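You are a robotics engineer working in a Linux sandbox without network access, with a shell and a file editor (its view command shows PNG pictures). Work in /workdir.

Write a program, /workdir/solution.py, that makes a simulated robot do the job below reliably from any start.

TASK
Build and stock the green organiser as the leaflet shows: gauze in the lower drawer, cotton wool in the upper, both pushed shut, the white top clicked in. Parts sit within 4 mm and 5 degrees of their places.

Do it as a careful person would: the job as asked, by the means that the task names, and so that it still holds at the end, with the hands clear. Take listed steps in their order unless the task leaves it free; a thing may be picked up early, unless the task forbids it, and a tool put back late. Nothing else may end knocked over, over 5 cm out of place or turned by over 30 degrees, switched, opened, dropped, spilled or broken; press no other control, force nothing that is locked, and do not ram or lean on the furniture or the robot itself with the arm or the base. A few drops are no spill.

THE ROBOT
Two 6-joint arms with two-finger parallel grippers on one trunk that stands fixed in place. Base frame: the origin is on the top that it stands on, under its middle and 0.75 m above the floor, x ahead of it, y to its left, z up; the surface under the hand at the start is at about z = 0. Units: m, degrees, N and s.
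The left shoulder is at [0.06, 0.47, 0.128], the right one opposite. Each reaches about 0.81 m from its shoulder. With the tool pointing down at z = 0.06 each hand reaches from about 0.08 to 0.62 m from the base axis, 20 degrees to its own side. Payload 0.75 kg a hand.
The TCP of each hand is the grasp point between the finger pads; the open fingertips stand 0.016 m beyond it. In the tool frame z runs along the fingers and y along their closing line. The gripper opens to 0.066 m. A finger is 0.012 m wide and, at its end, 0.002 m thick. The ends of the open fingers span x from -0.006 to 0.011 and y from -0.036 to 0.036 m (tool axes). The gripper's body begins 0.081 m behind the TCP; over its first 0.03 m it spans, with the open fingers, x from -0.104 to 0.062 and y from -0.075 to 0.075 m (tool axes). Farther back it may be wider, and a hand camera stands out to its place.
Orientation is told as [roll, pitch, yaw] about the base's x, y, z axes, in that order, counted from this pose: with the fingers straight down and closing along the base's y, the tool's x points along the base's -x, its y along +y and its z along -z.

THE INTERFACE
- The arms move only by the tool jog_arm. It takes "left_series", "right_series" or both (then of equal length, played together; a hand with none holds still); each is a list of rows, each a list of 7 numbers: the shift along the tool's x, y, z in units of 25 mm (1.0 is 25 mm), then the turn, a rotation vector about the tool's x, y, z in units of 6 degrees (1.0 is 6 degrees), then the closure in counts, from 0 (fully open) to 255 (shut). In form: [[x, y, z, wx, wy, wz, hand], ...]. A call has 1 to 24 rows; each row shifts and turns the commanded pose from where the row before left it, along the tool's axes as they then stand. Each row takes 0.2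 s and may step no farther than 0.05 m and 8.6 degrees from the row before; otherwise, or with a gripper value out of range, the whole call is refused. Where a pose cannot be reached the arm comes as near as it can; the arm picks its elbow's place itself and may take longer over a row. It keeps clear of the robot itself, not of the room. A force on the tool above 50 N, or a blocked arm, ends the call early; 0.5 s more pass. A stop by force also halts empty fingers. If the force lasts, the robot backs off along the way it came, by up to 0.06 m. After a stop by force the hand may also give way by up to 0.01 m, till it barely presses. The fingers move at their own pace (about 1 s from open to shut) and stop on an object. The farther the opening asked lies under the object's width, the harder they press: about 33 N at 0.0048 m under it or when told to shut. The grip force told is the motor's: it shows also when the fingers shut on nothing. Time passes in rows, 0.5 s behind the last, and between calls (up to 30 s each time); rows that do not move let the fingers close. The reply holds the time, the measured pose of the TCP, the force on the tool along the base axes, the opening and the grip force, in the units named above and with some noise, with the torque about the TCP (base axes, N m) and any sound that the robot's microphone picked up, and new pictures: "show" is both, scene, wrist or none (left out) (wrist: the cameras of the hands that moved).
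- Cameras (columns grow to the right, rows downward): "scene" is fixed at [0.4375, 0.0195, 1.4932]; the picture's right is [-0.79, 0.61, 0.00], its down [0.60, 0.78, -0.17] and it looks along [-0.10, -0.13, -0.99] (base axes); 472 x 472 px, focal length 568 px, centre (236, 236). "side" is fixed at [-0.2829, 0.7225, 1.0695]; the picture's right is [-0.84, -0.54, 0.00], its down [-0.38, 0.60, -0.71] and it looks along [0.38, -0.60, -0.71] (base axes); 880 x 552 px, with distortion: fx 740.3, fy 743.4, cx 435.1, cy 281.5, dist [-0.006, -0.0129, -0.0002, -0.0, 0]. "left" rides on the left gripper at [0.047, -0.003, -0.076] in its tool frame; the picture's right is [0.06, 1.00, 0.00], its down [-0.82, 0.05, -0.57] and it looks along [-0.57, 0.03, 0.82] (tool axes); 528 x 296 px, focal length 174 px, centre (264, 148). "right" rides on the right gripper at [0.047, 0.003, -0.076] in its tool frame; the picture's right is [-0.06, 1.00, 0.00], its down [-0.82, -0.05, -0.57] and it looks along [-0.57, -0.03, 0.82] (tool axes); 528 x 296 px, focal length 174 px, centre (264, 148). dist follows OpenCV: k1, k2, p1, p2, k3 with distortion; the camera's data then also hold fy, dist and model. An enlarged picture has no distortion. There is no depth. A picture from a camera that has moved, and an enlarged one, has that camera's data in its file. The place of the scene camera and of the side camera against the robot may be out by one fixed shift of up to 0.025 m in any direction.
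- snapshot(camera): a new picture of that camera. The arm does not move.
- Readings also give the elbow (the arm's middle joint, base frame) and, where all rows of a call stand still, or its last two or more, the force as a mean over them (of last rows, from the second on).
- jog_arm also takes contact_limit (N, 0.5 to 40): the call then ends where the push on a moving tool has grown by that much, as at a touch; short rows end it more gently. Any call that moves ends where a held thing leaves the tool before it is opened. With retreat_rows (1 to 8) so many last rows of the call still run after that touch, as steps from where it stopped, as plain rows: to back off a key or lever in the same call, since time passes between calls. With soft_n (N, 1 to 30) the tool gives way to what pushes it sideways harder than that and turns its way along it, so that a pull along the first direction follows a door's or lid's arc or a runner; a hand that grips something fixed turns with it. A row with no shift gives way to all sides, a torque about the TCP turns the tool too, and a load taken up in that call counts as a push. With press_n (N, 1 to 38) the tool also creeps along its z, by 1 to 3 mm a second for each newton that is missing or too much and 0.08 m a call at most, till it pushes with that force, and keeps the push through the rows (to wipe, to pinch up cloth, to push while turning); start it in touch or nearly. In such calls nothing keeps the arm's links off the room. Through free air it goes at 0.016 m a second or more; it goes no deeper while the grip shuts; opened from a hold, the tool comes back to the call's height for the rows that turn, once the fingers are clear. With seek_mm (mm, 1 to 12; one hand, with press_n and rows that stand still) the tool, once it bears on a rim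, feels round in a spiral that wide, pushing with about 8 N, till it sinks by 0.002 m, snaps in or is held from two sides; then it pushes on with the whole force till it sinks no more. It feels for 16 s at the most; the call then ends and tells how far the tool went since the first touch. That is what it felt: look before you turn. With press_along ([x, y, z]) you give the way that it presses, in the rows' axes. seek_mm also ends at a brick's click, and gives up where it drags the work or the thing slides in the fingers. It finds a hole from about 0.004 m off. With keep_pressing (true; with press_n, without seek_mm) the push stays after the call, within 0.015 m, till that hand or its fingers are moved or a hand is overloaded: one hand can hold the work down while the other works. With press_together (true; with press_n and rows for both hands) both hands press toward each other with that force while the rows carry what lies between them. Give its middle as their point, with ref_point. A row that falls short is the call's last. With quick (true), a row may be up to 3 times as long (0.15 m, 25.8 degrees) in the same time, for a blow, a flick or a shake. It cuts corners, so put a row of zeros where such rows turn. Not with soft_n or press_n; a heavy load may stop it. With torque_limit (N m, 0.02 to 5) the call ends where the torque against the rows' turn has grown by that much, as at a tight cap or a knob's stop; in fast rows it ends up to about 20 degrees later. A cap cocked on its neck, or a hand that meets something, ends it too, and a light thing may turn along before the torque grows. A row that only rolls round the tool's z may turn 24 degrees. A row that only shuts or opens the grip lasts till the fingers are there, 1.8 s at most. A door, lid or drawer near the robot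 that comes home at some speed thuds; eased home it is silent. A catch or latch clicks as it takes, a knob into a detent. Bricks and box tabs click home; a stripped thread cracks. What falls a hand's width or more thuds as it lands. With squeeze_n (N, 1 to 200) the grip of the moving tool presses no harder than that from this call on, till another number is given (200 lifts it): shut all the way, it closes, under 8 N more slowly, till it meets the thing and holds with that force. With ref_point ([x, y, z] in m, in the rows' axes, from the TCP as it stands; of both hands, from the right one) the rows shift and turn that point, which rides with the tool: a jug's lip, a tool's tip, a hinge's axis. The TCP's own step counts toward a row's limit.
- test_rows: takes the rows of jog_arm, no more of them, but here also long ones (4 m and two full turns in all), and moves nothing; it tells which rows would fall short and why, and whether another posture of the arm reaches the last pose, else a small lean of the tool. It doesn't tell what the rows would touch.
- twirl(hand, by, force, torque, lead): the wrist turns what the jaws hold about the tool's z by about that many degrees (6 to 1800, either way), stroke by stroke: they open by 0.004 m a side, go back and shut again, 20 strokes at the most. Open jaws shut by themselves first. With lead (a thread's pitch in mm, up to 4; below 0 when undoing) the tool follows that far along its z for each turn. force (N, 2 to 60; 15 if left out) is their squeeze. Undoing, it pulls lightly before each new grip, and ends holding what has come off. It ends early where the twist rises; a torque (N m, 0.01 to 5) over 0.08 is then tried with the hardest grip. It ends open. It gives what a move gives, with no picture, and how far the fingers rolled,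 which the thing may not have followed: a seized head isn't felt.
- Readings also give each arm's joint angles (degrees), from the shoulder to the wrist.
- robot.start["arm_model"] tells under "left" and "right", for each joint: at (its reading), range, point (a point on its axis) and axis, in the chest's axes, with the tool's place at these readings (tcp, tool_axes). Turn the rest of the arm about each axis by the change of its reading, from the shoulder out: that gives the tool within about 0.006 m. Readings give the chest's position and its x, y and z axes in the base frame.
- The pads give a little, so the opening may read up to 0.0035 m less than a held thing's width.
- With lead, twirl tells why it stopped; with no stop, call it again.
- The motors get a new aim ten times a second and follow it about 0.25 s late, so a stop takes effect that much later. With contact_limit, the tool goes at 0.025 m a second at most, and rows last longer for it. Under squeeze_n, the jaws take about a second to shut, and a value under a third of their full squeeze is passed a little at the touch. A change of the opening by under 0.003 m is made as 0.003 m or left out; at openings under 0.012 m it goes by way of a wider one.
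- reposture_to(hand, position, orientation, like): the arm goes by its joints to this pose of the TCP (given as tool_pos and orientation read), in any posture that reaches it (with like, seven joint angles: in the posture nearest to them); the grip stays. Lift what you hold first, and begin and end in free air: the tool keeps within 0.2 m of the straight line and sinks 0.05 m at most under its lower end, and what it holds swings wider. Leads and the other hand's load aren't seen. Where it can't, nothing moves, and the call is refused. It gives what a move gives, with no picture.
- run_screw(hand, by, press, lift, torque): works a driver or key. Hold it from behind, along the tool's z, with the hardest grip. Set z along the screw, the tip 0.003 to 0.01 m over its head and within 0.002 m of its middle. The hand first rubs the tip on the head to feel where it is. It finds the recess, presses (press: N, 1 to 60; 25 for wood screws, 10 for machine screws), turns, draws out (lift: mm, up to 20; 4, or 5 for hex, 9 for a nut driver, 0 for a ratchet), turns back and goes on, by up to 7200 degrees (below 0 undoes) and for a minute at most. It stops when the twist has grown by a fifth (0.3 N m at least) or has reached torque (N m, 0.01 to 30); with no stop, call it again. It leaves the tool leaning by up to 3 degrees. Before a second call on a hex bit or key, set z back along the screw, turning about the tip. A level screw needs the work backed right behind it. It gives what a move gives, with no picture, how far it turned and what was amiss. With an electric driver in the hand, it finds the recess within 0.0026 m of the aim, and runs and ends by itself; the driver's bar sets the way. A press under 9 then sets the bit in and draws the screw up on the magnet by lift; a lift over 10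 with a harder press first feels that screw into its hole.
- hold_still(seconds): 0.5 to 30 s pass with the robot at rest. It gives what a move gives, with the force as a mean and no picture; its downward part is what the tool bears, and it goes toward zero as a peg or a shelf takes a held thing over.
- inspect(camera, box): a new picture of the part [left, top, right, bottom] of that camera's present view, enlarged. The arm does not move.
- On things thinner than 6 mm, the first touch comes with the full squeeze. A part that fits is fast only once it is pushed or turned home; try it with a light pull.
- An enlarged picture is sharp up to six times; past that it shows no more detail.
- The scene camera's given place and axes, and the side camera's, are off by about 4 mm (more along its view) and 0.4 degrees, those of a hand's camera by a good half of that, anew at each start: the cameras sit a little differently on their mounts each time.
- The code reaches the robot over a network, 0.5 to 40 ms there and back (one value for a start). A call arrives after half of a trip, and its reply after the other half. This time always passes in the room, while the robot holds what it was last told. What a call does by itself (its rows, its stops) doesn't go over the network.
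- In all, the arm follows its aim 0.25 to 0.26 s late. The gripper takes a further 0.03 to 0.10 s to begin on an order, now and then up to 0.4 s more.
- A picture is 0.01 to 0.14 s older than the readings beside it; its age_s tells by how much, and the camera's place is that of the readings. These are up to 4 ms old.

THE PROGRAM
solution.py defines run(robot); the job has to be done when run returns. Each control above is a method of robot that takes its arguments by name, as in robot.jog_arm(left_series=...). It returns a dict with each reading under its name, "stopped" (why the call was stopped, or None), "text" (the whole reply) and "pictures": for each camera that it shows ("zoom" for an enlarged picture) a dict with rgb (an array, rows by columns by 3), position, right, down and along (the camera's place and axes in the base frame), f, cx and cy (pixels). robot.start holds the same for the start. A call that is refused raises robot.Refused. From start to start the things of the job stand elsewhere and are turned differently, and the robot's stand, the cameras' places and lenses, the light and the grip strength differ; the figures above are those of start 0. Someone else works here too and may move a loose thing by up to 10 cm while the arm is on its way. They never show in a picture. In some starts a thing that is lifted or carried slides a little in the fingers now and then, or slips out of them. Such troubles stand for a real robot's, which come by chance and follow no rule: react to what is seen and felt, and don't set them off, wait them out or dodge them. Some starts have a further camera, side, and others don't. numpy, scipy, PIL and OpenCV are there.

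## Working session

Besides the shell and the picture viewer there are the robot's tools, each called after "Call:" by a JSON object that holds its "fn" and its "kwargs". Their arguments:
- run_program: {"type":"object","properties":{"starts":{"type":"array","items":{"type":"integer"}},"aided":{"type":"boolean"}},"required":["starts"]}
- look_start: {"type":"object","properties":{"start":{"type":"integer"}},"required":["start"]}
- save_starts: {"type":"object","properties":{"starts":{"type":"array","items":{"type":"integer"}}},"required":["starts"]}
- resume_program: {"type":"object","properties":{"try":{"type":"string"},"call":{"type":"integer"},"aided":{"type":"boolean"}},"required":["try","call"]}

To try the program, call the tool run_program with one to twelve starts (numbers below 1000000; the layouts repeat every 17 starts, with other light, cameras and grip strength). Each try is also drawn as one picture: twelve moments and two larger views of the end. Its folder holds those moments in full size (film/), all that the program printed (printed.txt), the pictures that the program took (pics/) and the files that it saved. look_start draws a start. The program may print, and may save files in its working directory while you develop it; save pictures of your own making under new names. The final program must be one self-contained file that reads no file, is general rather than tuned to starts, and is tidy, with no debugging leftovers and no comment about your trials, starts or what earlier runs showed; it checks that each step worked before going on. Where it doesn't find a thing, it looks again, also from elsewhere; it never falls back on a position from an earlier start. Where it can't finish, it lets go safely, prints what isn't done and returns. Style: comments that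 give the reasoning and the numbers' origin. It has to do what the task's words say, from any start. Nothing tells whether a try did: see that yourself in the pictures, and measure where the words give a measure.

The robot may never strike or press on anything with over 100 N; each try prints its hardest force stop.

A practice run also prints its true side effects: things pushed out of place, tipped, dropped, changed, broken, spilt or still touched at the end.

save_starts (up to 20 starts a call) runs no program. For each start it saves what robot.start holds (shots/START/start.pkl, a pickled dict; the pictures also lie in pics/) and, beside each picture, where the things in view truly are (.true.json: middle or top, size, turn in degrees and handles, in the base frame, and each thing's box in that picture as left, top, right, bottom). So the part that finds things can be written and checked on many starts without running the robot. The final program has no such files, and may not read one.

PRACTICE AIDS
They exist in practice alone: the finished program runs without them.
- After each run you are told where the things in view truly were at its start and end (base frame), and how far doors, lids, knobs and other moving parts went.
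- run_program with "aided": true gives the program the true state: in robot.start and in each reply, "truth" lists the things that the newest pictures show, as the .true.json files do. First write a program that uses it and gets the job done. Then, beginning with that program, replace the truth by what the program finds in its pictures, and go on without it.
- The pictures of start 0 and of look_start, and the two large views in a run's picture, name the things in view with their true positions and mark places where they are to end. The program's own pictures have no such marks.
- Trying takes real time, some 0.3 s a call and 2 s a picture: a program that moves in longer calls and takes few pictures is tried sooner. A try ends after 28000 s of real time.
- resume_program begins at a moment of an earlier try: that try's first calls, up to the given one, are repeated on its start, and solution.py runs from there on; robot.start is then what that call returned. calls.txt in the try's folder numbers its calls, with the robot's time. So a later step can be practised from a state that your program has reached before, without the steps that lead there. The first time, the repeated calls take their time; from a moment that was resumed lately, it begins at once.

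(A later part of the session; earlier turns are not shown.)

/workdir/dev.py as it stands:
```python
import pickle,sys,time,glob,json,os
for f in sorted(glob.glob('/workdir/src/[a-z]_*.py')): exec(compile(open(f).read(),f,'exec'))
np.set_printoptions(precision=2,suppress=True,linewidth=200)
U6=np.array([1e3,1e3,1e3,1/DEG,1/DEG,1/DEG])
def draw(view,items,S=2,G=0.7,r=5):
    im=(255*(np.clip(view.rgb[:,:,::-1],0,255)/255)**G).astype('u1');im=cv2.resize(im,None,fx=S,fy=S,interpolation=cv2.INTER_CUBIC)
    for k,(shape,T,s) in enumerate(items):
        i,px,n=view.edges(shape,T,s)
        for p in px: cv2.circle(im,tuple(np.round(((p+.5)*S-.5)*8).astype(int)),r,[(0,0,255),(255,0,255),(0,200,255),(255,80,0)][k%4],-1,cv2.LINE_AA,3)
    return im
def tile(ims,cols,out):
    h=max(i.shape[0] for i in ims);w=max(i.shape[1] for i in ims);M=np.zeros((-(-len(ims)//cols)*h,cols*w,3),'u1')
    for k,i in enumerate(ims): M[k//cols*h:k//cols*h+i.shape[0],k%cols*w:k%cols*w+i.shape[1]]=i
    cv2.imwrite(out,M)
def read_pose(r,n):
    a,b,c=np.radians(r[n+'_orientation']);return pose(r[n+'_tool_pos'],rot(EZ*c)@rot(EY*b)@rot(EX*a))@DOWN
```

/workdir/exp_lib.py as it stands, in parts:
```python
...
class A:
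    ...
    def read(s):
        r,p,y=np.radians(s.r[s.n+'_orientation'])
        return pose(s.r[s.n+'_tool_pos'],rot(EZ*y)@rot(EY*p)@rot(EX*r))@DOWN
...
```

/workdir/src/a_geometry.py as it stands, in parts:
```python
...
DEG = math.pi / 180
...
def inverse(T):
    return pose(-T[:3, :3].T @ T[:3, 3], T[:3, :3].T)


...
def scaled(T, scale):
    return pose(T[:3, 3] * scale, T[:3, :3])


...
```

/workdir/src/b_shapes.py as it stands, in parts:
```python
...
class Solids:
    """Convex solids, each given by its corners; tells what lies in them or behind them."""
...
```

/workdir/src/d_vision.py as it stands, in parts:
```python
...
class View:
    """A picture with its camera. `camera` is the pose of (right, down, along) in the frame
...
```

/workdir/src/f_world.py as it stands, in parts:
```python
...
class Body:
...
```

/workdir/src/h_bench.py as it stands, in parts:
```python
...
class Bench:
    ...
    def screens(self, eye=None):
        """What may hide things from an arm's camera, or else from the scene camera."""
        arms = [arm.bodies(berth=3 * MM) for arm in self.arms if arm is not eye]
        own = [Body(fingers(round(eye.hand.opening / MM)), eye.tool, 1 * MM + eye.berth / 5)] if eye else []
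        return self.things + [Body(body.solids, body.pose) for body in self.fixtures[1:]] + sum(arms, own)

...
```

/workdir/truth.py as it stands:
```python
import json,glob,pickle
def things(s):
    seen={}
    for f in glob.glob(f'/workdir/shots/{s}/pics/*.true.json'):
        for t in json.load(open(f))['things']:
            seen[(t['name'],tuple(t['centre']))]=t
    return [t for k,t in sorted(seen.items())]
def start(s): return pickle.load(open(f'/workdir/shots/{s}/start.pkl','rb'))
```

```bash
cd /workdir && grep . runs/013_start1/printed.txt; grep . runs/013_start3/printed.txt
```

```text
[   5s c2] fit 001 shell: match 0.72 sup 663 d [-17.29 -26.15 -16.9   -2.18   1.1   -0.72] sd [0.2  0.14 0.21 0.12 0.07 0.06] 1.0s
[   9s c4] fit 002 shell: match 0.74 sup 706 d [ 2.32  7.43  2.54  0.16 -0.35  1.15] sd [0.19 0.16 0.26 0.15 0.09 0.06] 1.1s
[  13s c6] fit 003 shell: match 0.74 sup 912 d [ 0.07  0.11 -0.02  0.17 -0.02  0.01] sd [0.12 0.13 0.25 0.13 0.1  0.06] 1.2s
[  18s c8] fit 004 shell: match 0.71 sup 817 d [ 0.24  0.27  0.58  0.11 -0.09 -0.07] sd [0.14 0.12 0.19 0.1  0.06 0.04] 1.1s
[  26s c11] fit 005 shell: match 0.77 sup 817 d [ 0.27  0.38  0.1  -0.11  0.   -0.13] sd [0.13 0.11 0.18 0.07 0.05 0.04] 1.0s
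[  31s c13] fit 006 shell: match 0.80 sup 1099 d [-0.11  0.29 -0.6   0.08 -0.08 -0.01] sd [0.08 0.11 0.16 0.1  0.06 0.04] 1.2s
[  35s c15] fit 007 shell: match 0.72 sup 883 d [ 0.11 -0.49  0.24 -0.1  -0.12 -0.  ] sd [0.11 0.14 0.21 0.1  0.09 0.06] 1.1s
[  44s c19] fit 008 shell: match 0.64 sup 799 d [-11.7   -9.6   -4.45  -2.39   2.04   0.62] sd [0.11 0.14 0.18 0.09 0.1  0.06] 1.2s
[  54s c23] fit 009 shell: match 0.64 sup 704 d [ 2.23 -8.64 -6.65 -0.77 -0.26 -0.08] sd [0.09 0.16 0.2  0.12 0.1  0.07] 1.2s
[  59s c25] fit 010 shell: match 0.59 sup 741 d [ 0.24 -0.32  0.07  0.77  0.36  0.04] sd [0.1  0.11 0.2  0.13 0.09 0.06] 1.2s
[  64s c27] fit 011 shell: match 0.62 sup 834 d [-0.91  1.15  1.29 -0.14 -0.   -0.07] sd [0.1  0.14 0.15 0.1  0.08 0.07] 1.1s
[  68s c29] fit 012 shell: match 0.63 sup 839 d [ 1.33 -0.93 -1.23 -0.35 -0.   -0.06] sd [0.09 0.11 0.12 0.09 0.05 0.04] 1.1s
[  73s c31] fit 013 shell: match 0.69 sup 955 d [ 1.18  0.32 -0.86 -0.22 -0.07 -0.06] sd [0.07 0.07 0.13 0.06 0.07 0.03] 1.2s
[  84s c35] fit 014 shell: match 0.61 sup 712 d [ 0.48  0.   -0.11 -0.34 -0.06  0.01] sd [0.1  0.11 0.16 0.08 0.06 0.05] 1.2s
[  85s c35] misfits [0.24 0.31 0.5  0.39 0.73 0.38 0.97 0.95 0.98 3.56 0.8  0.71 1.47 1.47]
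[  85s c35] shell err [ 4.6   0.77 -0.76  0.    0.   -0.25] 1.0209946073821945 1.0166666666666666
[  85s c35] left [-0.09 -0.09  0.04 -1.13 -1.7   2.03] [-2.27  0.97  4.99 -0.08 -0.06  0.09]
[  85s c35] right [ 0.83  0.4  -0.08 -3.53  0.52  1.45] [-0.61 -1.87 -3.36  0.04  0.02  0.09]
[  94s c40] steer [-0.18  0.3  -0.71 -0.24  0.04 -0.04] 2 then [ 0.22  0.49 -0.94 -0.04 -0.07 -0.04]
[  99s c47] steer [ 0.36 -0.96 -0.58  0.85  0.47 -0.08] 5 then [-0.11 -0.52  0.51  0.3  -0.2  -0.22]
[ 101s c51] steer [ 0.11 -0.51  0.01  0.21 -0.34  0.05] 2 then [-0.22  0.64 -1.65  0.01 -0.25  0.09]
[ 104s c55] steer [ 0.63  0.33 -0.4  -1.22  0.53  0.04] 2 then [-1.35  1.   -0.35 -0.13 -0.03 -0.19]
[ 106s c58] steer [ 0.06  0.43  0.69  0.14  0.11 -0.07] 1 then [ 0.   -1.05 -0.78  0.02  0.02 -0.14]
[ 111s c65] steer [ 0.48 -0.28  0.78 -0.12 -0.46  0.16] 5 then [-0.42 -0.53 -0.95  0.09 -0.28  0.21]
[ 113s c68] steer [ 0.19 -0.45 -0.49 -0.2   0.07  0.06] 1 then [ 0.16 -0.02  0.92 -0.11 -0.15  0.05]
[ 117s c73] steer [ 0.16 -0.04 -0.64 -0.06 -0.01  0.02] 3 then [-0.92  0.02 -0.43  0.22 -0.33 -0.08]
[ 118s c74] end
[   4s c2] fit 001 shell: match 0.29 sup 240 d [-31.45 -26.99   5.21  -5.42   4.52   3.1 ] sd [0.16 0.15 0.19 0.16 0.08 0.07] 0.9s
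[  10s c5] fit 002 shell: match 0.75 sup 689 d [-22.87 -28.07 -22.02  -4.99  -1.5    3.99] sd [0.11 0.2  0.25 0.18 0.12 0.09] 1.2s
[  14s c7] fit 003 shell: match 0.74 sup 592 d [ 0.55 -7.8  -5.2  -0.91  1.14 -1.94] sd [0.21 0.2  0.33 0.17 0.11 0.08] 1.0s
[  18s c9] fit 004 shell: match 0.72 sup 701 d [-1.15  0.74 -0.29 -0.19  0.17  0.04] sd [0.17 0.17 0.26 0.14 0.09 0.06] 1.1s
[  30s c13] fit 005 shell: match 0.78 sup 836 d [-0.13  0.78  1.   -0.03  0.13 -0.05] sd [0.11 0.12 0.14 0.12 0.06 0.04] 1.2s
[  34s c15] fit 006 shell: match 0.73 sup 744 d [ 0.02 -0.68  1.13 -0.23 -0.01  0.01] sd [0.1  0.13 0.18 0.11 0.1  0.06] 1.1s
[  39s c17] fit 007 shell: match 0.71 sup 952 d [-0.01 -0.24  0.32 -0.3   0.05  0.02] sd [0.07 0.13 0.12 0.09 0.05 0.04] 1.1s
[  48s c21] fit 008 shell: match 0.76 sup 781 d [-9.54  2.13  9.75  3.68  1.38 -0.11] sd [0.12 0.14 0.17 0.1  0.09 0.07] 1.0s
[  56s c25] fit 009 shell: match 0.83 sup 649 d [ 2.22 -5.23 -1.18 -0.03  0.28  0.06] sd [0.14 0.13 0.23 0.14 0.09 0.06] 1.1s
[  60s c27] fit 010 shell: match 0.70 sup 742 d [-0.61  0.76  1.14  1.45  0.27  0.36] sd [0.12 0.13 0.22 0.1  0.08 0.05] 1.2s
[  69s c30] fit 011 shell: match 0.76 sup 720 d [ 2.77  1.29 -0.3   0.44  0.53  0.09] sd [0.1  0.1  0.17 0.12 0.1  0.07] 1.0s
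[  75s c32] fit 012 shell: match 0.77 sup 907 d [ 1.81  0.42 -1.02 -0.58 -0.22 -0.05] sd [0.1  0.14 0.15 0.08 0.06 0.05] 1.1s
[  79s c34] fit 013 shell: match 0.75 sup 835 d [ 0.17  0.61 -0.05  0.09  0.04 -0.04] sd [0.07 0.11 0.11 0.09 0.06 0.04] 1.1s
[  84s c36] fit 014 shell: match 0.74 sup 777 d [-0.29  0.88  0.1  -0.01  0.06 -0.02] sd [0.11 0.13 0.14 0.12 0.08 0.08] 1.1s
[  85s c36] misfits [0.59 0.99 0.33 0.75 0.54 1.06 1.15 0.93 7.76 1.18 1.56 0.52 0.5 ]
[  85s c36] shell err [ 3.78 -3.06 -1.18  0.    0.   -1.3 ] 1.1357663630337402 1.1333333333333335
[  85s c36] left [-2.    0.3   0.24  3.3  -2.06  3.74] [ 0.58  0.04  5.01  0.12 -0.02  0.13]
[  85s c36] right [-1.59  0.1  -0.1   1.65  3.76  0.5 ] [-0.51 -1.65 -3.68  0.    0.12  0.12]
[  95s c44] steer [ 0.28 -0.35 -0.25 -0.13  0.47 -0.15] 5 then [ 0.11  0.7   1.66 -0.22  0.3   0.2 ]
[ 100s c50] steer [ 0.77 -0.24  0.41  0.45  0.72  0.02] 4 then [ 0.59 -0.81  1.33  0.23  0.09 -0.03]
[ 105s c57] steer [-0.57 -0.67  0.33  0.43 -0.35  0.  ] 5 then [ 0.94  0.27 -0.5  -0.07 -0.26  0.12]
[ 107s c61] steer [ 0.38  0.05 -0.12 -1.32  0.52 -0.09] 2 then [ 0.09  0.96  1.11 -0.51  0.24 -0.09]
[ 109s c64] steer [-0.1   0.21  0.4   0.17  0.18  0.13] 1 then [-0.52  0.34 -0.36  0.13 -0.15 -0.33]
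[ 113s c69] steer [ 0.13  0.05  0.1  -0.32 -0.57  0.08] 3 then [-0.47  0.49 -0.88 -0.21 -0.46  0.12]
[ 115s c73] steer [-0.25  0.04  0.06 -0.3   0.12 -0.02] 2 then [-0.12  0.61  0.84 -0.29  0.23  0.02]
[ 117s c76] steer [ 0.08 -0.05 -0.45 -0.09 -0.3  -0.01] 1 then [-0.6  -0.39 -0.96  0.03  0.01  0.13]
[ 118s c77] end
```

```bash
cd /workdir && cat >> dev.py <<'E'
def unpack(d):
    v=View.__new__(View);v.__dict__.update(d);v.rgb=cv2.imdecode(d['rgb'],1).astype('f4');v.smooth=cv2.GaussianBlur(v.rgb,(0,0),.6)
    v.screens=[]
    for n,c,T,b in d['screens']: B=Body(Solids(c),T,b);B.name=n;v.screens.append(B)
    return v
def loadfit(run,k):
    V,name,T,s,cov,a,kw,res=pickle.load(open(f'runs/{run}/f{k:03d}.pkl','rb'));return [unpack(v) for v in V],name,T,s,cov,a,kw,res
E
cat > t.py <<'E'
from dev import *
import re,truth
for run,s in(('013_start1',1),('013_start3',3)):
    M=pickle.load(open(f'runs/{run}/moves.pkl','rb'));out=[]
    for c,k,m in re.findall(r'c(\d+)\] fit (\d+) shell: match ([\d.]+)',open(f'runs/{run}/printed.txt').read()):
        mv=[x for x in M if x['call']<int(c)][-1];V,name,T,sc,cov,a,kw,res=loadfit(run,int(k))
        print(k,mv['arm'],(mv['q1']-mv['offsets'])/DEG,np.sign(mv['q1']-mv['q0']))
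        if float(m)>.4: out.append(dict(arm=mv['arm'],q=mv['q1']-mv['offsets'],dir=np.sign(mv['q1']-mv['q0']),seen=scaled(inverse(V[0].camera)@res,1/sc)))
    pickle.dump(out,open(f'runs/{run}/cal.pkl','wb'))
E
python3 t.py; cat an3.py | head -40
```

```text
001 left [-33.95  13.88  92.58 -58.99  56.09 -71.39] [-1.  1. -1. -1. -1. -1.]
002 left [ -54.78    6.51   94.05  -11.34   38.2  -158.77] [-1. -1.  1.  1. -1. -1.]
003 left [ -57.82   18.94   63.92   -2.48   65.52 -157.34] [-1.  1. -1.  1.  1.  1.]
004 left [-35.86  44.05  34.14 -43.06  93.51 -80.08] [ 1.  1. -1. -1.  1.  1.]
005 left [-43.41  28.22  54.37 -19.24  77.02 117.16] [-1. -1.  1.  1. -1.  1.]
006 left [-71.39  34.07  37.23  25.75  88.58 121.91] [-1.  1. -1.  1.  1.  1.]
007 left [-76.73  15.    85.76  43.95  51.74 145.06] [-1. -1.  1.  1. -1.  1.]
008 right [60.64 -4.89 95.77 -6.58 66.69 75.42] [ 1.  1.  1. -1. -1. -1.]
009 right [ 80.71  11.56  88.06 -43.16  81.33 -64.23] [ 1.  1.  1. -1.  1. -1.]
010 right [  64.6     5.21   83.45  -17.49   69.44 -166.3 ] [-1. -1. -1.  1. -1. -1.]
011 right [  73.82  -13.62  119.36  -44.98   47.26 -109.52] [ 1. -1.  1. -1. -1.  1.]
012 right [  75.98   43.19   41.94  -41.14  105.52 -102.79] [ 1.  1. -1.  1.  1.  1.]
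013 right [  53.02   33.21   34.33   -5.54  104.5  -132.34] [-1. -1. -1.  1. -1. -1.]
014 right [ 63.39  31.27  48.46 -11.96  95.85 131.75] [ 1. -1.  1. -1. -1.  1.]
001 left [-51.29  36.29  40.28  -7.65  86.07   3.81] [ 1.  1. -1. -1. -1.  1.]
002 left [ -68.06   25.17   53.9    16.87   73.11 -141.75] [-1. -1.  1.  1. -1. -1.]
003 left [ -35.93   21.31   69.51  -43.61   65.83 -111.26] [ 1. -1.  1. -1. -1.  1.]
004 left [ -49.65    5.8    89.91  -19.59   41.77 -155.24] [-1. -1.  1.  1. -1. -1.]
005 left [-51.08  19.25  73.48  -9.84  53.37 150.76] [-1.  1. -1.  1.  1.  1.]
006 left [-68.6   33.79  50.34  23.65  74.38 157.33] [-1.  1. -1.  1.  1.  1.]
007 left [-80.55  21.86  73.24  47.95  72.27  79.26] [-1. -1.  1.  1. -1. -1.]
008 right [51.01 -0.52 94.12  2.85 57.69 69.9 ] [ 1.  1.  1.  1. -1.  1.]
009 right [ 49.97  25.18  58.77   1.31  75.27 138.95] [-1.  1. -1. -1.  1.  1.]
010 right [ 67.81  27.21  53.23 -24.76  81.69 163.37] [ 1.  1. -1. -1.  1.  1.]
011 right [ 49.87  36.    36.15  -3.98  98.83 -44.95] [-1.  1. -1.  1.  1. -1.]
012 right [ 81.22  39.17  48.89 -53.29  93.98 -91.55] [ 1.  1.  1. -1. -1. -1.]
013 right [  61.59   17.52   74.99  -24.33   64.06 -119.92] [-1. -1.  1.  1. -1. -1.]
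014 right [ 65.55 -15.49 122.8  -51.01  29.45 -91.8 ] [ 1. -1.  1. -1. -1.  1.]
from dev import *
import truth
exec(open('exp_lib.py').read().split('LOG=[]')[0])
W=level(.387,-.067,-.0015,-89*DEG)
def frames(k,q):
    T=np.eye(4);A=[];P=[];Ts=[]
    for i in range(6):
        A.append(T[:3,:3]@k.A[i]);P.append(apply(T,k.P[i]))
        R=rot(k.A[i]*(q[i]-k.q0[i]));T=T@pose(k.P[i]-R@k.P[i],R);Ts.append(T)
    return T@k.T0,np.array(A),np.array(P)
def grav(k,q):
    T,A,P=frames(k,q)
    # masses: upper arm, forearm, hand
    sh=np.array([.06,-.47,.128]);wr=apply(T,[0,0,-.2]);el=P[2]
    pts=[((sh+el)/2*0.4+el*.6,0.8,1),((el+wr)/2,0.75,2),(apply(T,[0,0,-.11]),0.9,5)]
    tq=np.zeros(6)
    for p,m,last in pts:
        for j in range(last+1): tq[j]+=np.cross(p-P[j],[0,0,-9.81*m])@A[j]
    return tq
for run,s in(('runs/009_start1',1),('runs/009_start18',18)):
    st=truth.start(s);k=Kin(st['arm_model']['right']);F=pickle.load(open(run+'/fits.pkl','rb'))
    if s==1: print(k.P,k.A)
    for f in F:
        f['qq']=k.ik(f['tool'],np.radians(f['q'])[JOINTS]);f['g']=grav(k,f['qq']);f['mount']=inverse(f['tool'])@f['cam']
    for i,f in enumerate(F): f['dir']=np.clip((f['qq']-F[i-1]['qq'])/(0.5*DEG),-1,1) if i else np.zeros(6)
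    print('mount spread',np.std([numbers(inverse(F[0]['mount'])@f['mount']) for f in F],0)*[1e3,1e3,1e3,57,57,57])
    def res(x,FF,use):
        out=[]
        for f in FF:
            q=f['qq']+x[:6]*use[0]+x[18:24]*f['g']*use[1]+x[24:30]*f['dir']*use[2]+x[30:36]*np.tanh(f['g']/0.05)*use[3]+x[36:42]*f['qq']*use[4]
            C=k.fk(q)[0]@F[0]['mount']@small(x[6:12])
            E=inverse(C@f['seen'])@W@small(x[12:18])
            # error expressed at the TCP
            Tt=inverse(f['seen'])@inverse(F[0]['mount']);e=numbers(inverse(Tt)@E@Tt)
            out.append(e*[1e3,1e3,1e3,57.3*2,57.3*2,57.3*2])
        return np.array(out)
    for use in((0,0,0,0,0),(1,0,0,0,0),(1,1,0,0,0),(1,1,1,0,0),(1,1,0,1,0),(1,1,1,1,0),(1,1,1,1,1)):
        r=least_squares(lambda x:np.r_[res(x,F[:27],use).ravel(),x[:6]/(3*DEG)*.3,x[6:9]/.004*.3,x[9:12]/.01*.3,x[12:15]/.001*.3,x[15:17]/.0003*.3,x[17]/.005*.3,x[18:]/.05*.3],np.zeros(42));x=r.x
        print(use,'rms',res(x,F[:27],use).std(0),'fine',res(x,F[27:],use).std(0));print('  off',x[:6]/DEG,'mount',x[6:9]*1e3,x[9:12]/DEG,'shell',x[12:15]*1e3,x[15:18]/DEG,'\n  sag',x[18:24]/DEG,'dir',x[24:30]/DEG,'play',x[30:36]/DEG,'gain',x[36:]*100)
        if use==(1,1,0,1,0): R=res(x,F,use)
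```

```bash
cd /workdir && ls && wc -l src/*.py && cat src/a_geometry.py src/b_shapes.py
```

```text
all_truth.txt
an1.py
an10.py
an11.py
an12.py
an13.py
an2.py
an3.py
an4.py
an5.py
an6.py
an7.py
an8.py
an9.py
camshift.pkl
dev.py
dev_tail.py
dev_truth.py
e.py
exp_lib.py
fake.py
kin0.py
meas.py
mk.sh
mktruth.py
mont.py
pics
pm.py
pm2.py
runs
shellfit.pkl
shots
solution.py
src
start0
t.py
truth.py
v
  114 src/a_geometry.py
  168 src/b_shapes.py
  141 src/c_models.py
  209 src/d_vision.py
   90 src/e_body.py
   46 src/f_world.py
  237 src/g_arm.py
  119 src/h_bench.py
 1124 total
import copy
import itertools
import math
from dataclasses import dataclass
from functools import cached_property, lru_cache

import cv2
import numpy as np
from scipy import ndimage
from scipy.optimize import least_squares
from scipy.spatial import ConvexHull
from scipy.spatial.transform import Rotation

MM = 0.001
DEG = math.pi / 180
EX, EY, EZ = np.eye(3)


class Setback(Exception):
    """A step did not go as planned; the message tells what was seen."""


# --------------------------------------------------------------------------------------
# Poses (4 x 4 matrices)
# --------------------------------------------------------------------------------------

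def rot(vector):
    return cv2.Rodrigues(np.asarray(vector, float))[0]


def rotvec(matrix):
    return Rotation.from_matrix(matrix[..., :3, :3]).as_rotvec()


def pose(place=(0, 0, 0), axes=None):
    T = np.eye(4)
    T[:3, 3] = place
    if axes is not None:
        T[:3, :3] = axes
    return T


def shift(x=0.0, y=0.0, z=0.0):
    return pose((x, y, z))


def turn(axis, angle):
    return pose(axes=rot(np.asarray(axis) * angle))


def inverse(T):
    return pose(-T[:3, :3].T @ T[:3, 3], T[:3, :3].T)


def apply(T, points):
    return np.asarray(points, float) @ T[:3, :3].T + T[:3, 3]


def apply_each(poses, points):
    return points @ np.swapaxes(poses[:, :3, :3], 1, 2) + poses[:, None, :3, 3]


def scaled(T, scale):
    return pose(T[:3, 3] * scale, T[:3, :3])


def small(step):
    """The pose of six numbers: a shift and a rotation vector."""
    return pose(step[:3], rot(step[3:6]))


def numbers(T):
    return np.r_[T[:3, 3], rotvec(T)]


def adjoint(T):
    """Carries six such numbers from the frame T to the frame in which T is given."""
    axes = T[:3, :3]
    return np.block([[axes, np.cross(T[:3, 3], axes.T).T], [np.zeros((3, 3)), axes]])


def gap(A, B):
    """Distance and angle between two poses."""
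    step = numbers(inverse(A) @ B)
    return norm(step[:3]), norm(step[3:])


def between(A, B, part):
    return A @ small(numbers(inverse(A) @ B) * part)


def norm(vector):
    return float(np.linalg.norm(vector))


def unit(vectors):
    vectors = np.asarray(vectors, float)
    return vectors / (np.linalg.norm(vectors, axis=-1, keepdims=True) + 1e-12)


def yaw_of(T):
    return math.atan2(T[1, 0], T[0, 0])


def wrap(angle, period=2 * math.pi):
    return (angle + period / 2) % period - period / 2


def level(x, y, z, yaw):
    return pose((x, y, z), rot(EZ * yaw))


# The tool's pose at orientation [0, 0, 0]: fingers down, closing along y.
DOWN = pose(axes=np.diag([-1.0, 1.0, -1.0]))


# --------------------------------------------------------------------------------------
# Shapes: unions of convex solids, with points along their edges and on their faces
# --------------------------------------------------------------------------------------

def box(xs, ys, zs):
    return np.array([(x, y, z) for x in xs for y in ys for z in zs], float)


def prism(outline, zs):
    return np.array([(x, y, z) for x, y in outline for z in zs], float)


def ring(radius, z, count=24):
    angles = np.arange(count) * 2 * math.pi / count
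    return np.c_[radius * np.cos(angles), radius * np.sin(angles), np.full(count, z)]


def creases(hull):
    """The hull's edges, as the two faces that meet there and the two corners."""
    normals = hull.equations[:, :3]
    for a, neighbours in enumerate(hull.neighbors):
        for opposite, b in enumerate(neighbours):
            if a < b and normals[a] @ normals[b] < 0.999:
                yield (a, b, *np.delete(hull.simplices[a], opposite))


class Solids:
    """Convex solids, each given by its corners; tells what lies in them or behind them."""

    def __init__(self, corner_sets):
        self.corner_sets = [np.asarray(corners, float) for corners in corner_sets]
        self.hulls = [ConvexHull(corners) for corners in self.corner_sets]
        planes = [np.unique(hull.equations.round(7), axis=0) for hull in self.hulls]
        self.planes = np.vstack(planes)
        self.firsts = np.cumsum([0] + [len(p) for p in planes[:-1]])
        self.corners = np.vstack(self.corner_sets)
        self.low, self.high = self.corners.min(0), self.corners.max(0)
        self.middle = (self.low + self.high) / 2
        self.bounds = box(*zip(self.low, self.high))

    @cached_property
    def wire(self):
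        """Points along the solids' edges, closer together on small solids."""
        points = [self.corners]
        for corners, hull in zip(self.corner_sets, self.hulls):
            for a, b, i, j in creases(hull):
                length = norm(corners[i] - corners[j])
                points.append(np.linspace(corners[i], corners[j], 2 + int(length / (3 * MM + 0.02 * length)))[1:-1])
        return np.vstack(points)

    def near(self, low, high, berth=0.0):
        """Which of the boxes, given by their lowest and highest corners, reach into the bounds?"""
        return ((high > self.low - berth) & (low < self.high + berth)).all(-1)

    def distance(self, points):
        """Below zero inside; outside, never more than the true distance."""
        heights = points @ self.planes[:, :3].T + self.planes[:, 3]
        return np.maximum.reduceat(heights, self.firsts, axis=-1).min(-1)

    def cut(self, eye, points, berth=0.0):
        """For each point: does the straight line from the eye to it pass through a solid?"""
        hit = self.near(np.minimum(points, eye), np.maximum(points, eye), berth)
        if hit.any():
            at_eye = (self.planes[:, :3] @ eye + self.planes[:, 3] - berth).astype(np.float32)
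            rate = ((points[hit] - eye) @ self.planes[:, :3].T).astype(np.float32)
            rate[np.abs(rate) < 1e-12] = 1e-12
            crossing = -at_eye / rate
            enters = np.maximum.reduceat(np.where(rate < 0, crossing, 0), self.firsts, axis=1)
            leaves = np.minimum.reduceat(np.where(rate > 0, crossing, 1), self.firsts, axis=1)
            hit[hit] = (np.maximum(enters, 0) < np.minimum(leaves, 1)).any(1)
        return hit

    def gaps(self, other, poses, enough):
        """Distances to other solids at each of their poses in this frame, up to `enough`."""
        gaps = np.full(len(poses), enough)
        bounds = apply_each(poses, other.bounds)
        close = np.flatnonzero(self.near(bounds.min(1), bounds.max(1), enough))
        if len(close):
            for a, b, relative in ((self, other, poses[close]), (other, self, np.linalg.inv(poses[close]))):
                points = apply_each(relative, b.wire)
                which, index = np.nonzero(a.near(points, points, enough))
                if len(which):
                    np.minimum.at(gaps, close[which], a.distance(points[which, index]))
        return gaps


def solids_mm(*corner_sets):
    return Solids([np.asarray(corners, float) * MM for corners in corner_sets])


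class Shape(Solids):
    """A thing to be found in pictures. Corners and marks are given in mm at scale 1.

    marks: printed or punched outlines, as rows of point, direction and lighter side.
    paint: a colour's name, or a function that names the colour of each point in mm.
    """

    def __init__(self, corner_sets, paint, marks=(), spacing=3.0):
        super().__init__([np.asarray(corners, float) * MM for corners in corner_sets])
        self._sample_edges(spacing * MM)
        marks = np.reshape(marks, (-1, 3, 3))
        self.points = np.vstack([self.points, marks[:, 0] * MM])
        self.along = np.vstack([self.along, unit(marks[:, 1])])
        self.lighter = np.vstack([self.lighter, unit(marks[:, 2])])
        self.faces = np.vstack([self.faces, np.tile(EZ, (len(marks), 2, 1))])
        self.round = np.r_[self.round, np.zeros(len(marks), bool)]
        self.weight = np.r_[self.weight, np.ones(len(marks))]
        self._sample_faces(2 * spacing * MM)
        self.colours = np.array([paint(*p) if callable(paint) else paint for p in self.skin / MM])

    def _sample_edges(self, spacing):
        ends, parts, faces, first = [], [], [], 0
        for hull, corners in zip(self.hulls, self.corner_sets):
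            for a, b, i, j in creases(hull):
                count = round(norm(corners[i] - corners[j]) / spacing + 0.1)
                parts += list((np.arange(count) + 0.5) / max(count, 1))
                ends += [(first + i, first + j)] * count
                faces += [hull.equations[[a, b], :3]] * count
            first += len(corners)
        ends, parts, faces = np.array(ends), np.array(parts), np.array(faces)
        start, span = self.corners[ends[:, 0]], self.corners[ends[:, 1]] - self.corners[ends[:, 0]]
        points, along = start + span * parts[:, None], unit(span)

        # Where solids touch, an edge may be flush or a hollow corner: probe a circle round it.
        angles = (np.arange(24) + 0.5) * math.pi / 12
        across = np.cross(along, faces[:, 0])
        filled = np.mean([self.distance(points + 0.2 * MM * (math.cos(a) * faces[:, 0] + math.sin(a) * across)) < 0
                          for a in angles], axis=0)
        bend = np.arccos(np.clip((faces[:, 0] * faces[:, 1]).sum(1), -1, 1))
        outward = unit(faces.sum(1))
        free = self.distance(points + 0.2 * MM * outward) > 0
        ridge = free & (filled < (math.pi - bend) / (2 * math.pi) + 0.06)
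        hollow = (filled > 0.62) & (filled < 0.9)
        # Light comes from above, so along a ridge the face that looks up is the lighter one.
        upward = (faces[:, :, 2].max(1) > 0.8) & ridge & (bend > 50 * DEG)
        lighter = -unit(outward * (1, 1, 0)) * upward[:, None]
        faces[hollow] = 0

        keep = ridge | hollow
        self.ends, self.parts = ends[keep], parts[keep]
        self.points, self.along, self.faces = points[keep], along[keep], faces[keep]
        self.lighter, self.round = lighter[keep], (ridge & (bend < 35 * DEG))[keep]
        self.weight = np.where(hollow, 0.25, 1.0)[keep]

    def _sample_faces(self, spacing):
        random = np.random.default_rng(0)
        triangles = np.vstack([c[h.simplices] for h, c in zip(self.hulls, self.corner_sets)])
        normals = np.vstack([h.equations[:, :3] for h in self.hulls])
        areas = np.linalg.norm(np.cross(triangles[:, 1] - triangles[:, 0], triangles[:, 2] - triangles[:, 0]), axis=1) / 2
        count = int(np.clip(areas.sum() / spacing ** 2, 300, 1500))
        which = np.searchsorted(np.cumsum(areas), (np.arange(count) + 0.5) / count * areas.sum())
        points = np.einsum("nk,nkj->nj", random.dirichlet(np.ones(3), count), triangles[which])
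        outside = self.distance(points + 0.2 * MM * normals[which]) > 0
        self.skin, self.skin_normals = points[outside], normals[which][outside]

    def edges_seen(self, eye):
        """Indices of the edge points that show from the eye (in the shape's frame)."""
        rays = unit(eye - self.points)
        facing = np.einsum("nkj,nj->nk", self.faces, rays)
        index = np.flatnonzero((facing.max(1) >= 0) & (~self.round | (facing.min(1) <= 0)))
        lifted = self.points[index] + 0.1 * MM * self.faces[index].sum(1) + 0.3 * MM * rays[index]
        return index[~self.cut(eye, lifted)]

    def skin_seen(self, eye):
        index = np.flatnonzero((unit(eye - self.skin) * self.skin_normals).sum(1) > 0.2)
        return index[~self.cut(eye, self.skin[index] + 0.2 * MM * self.skin_normals[index])]
```

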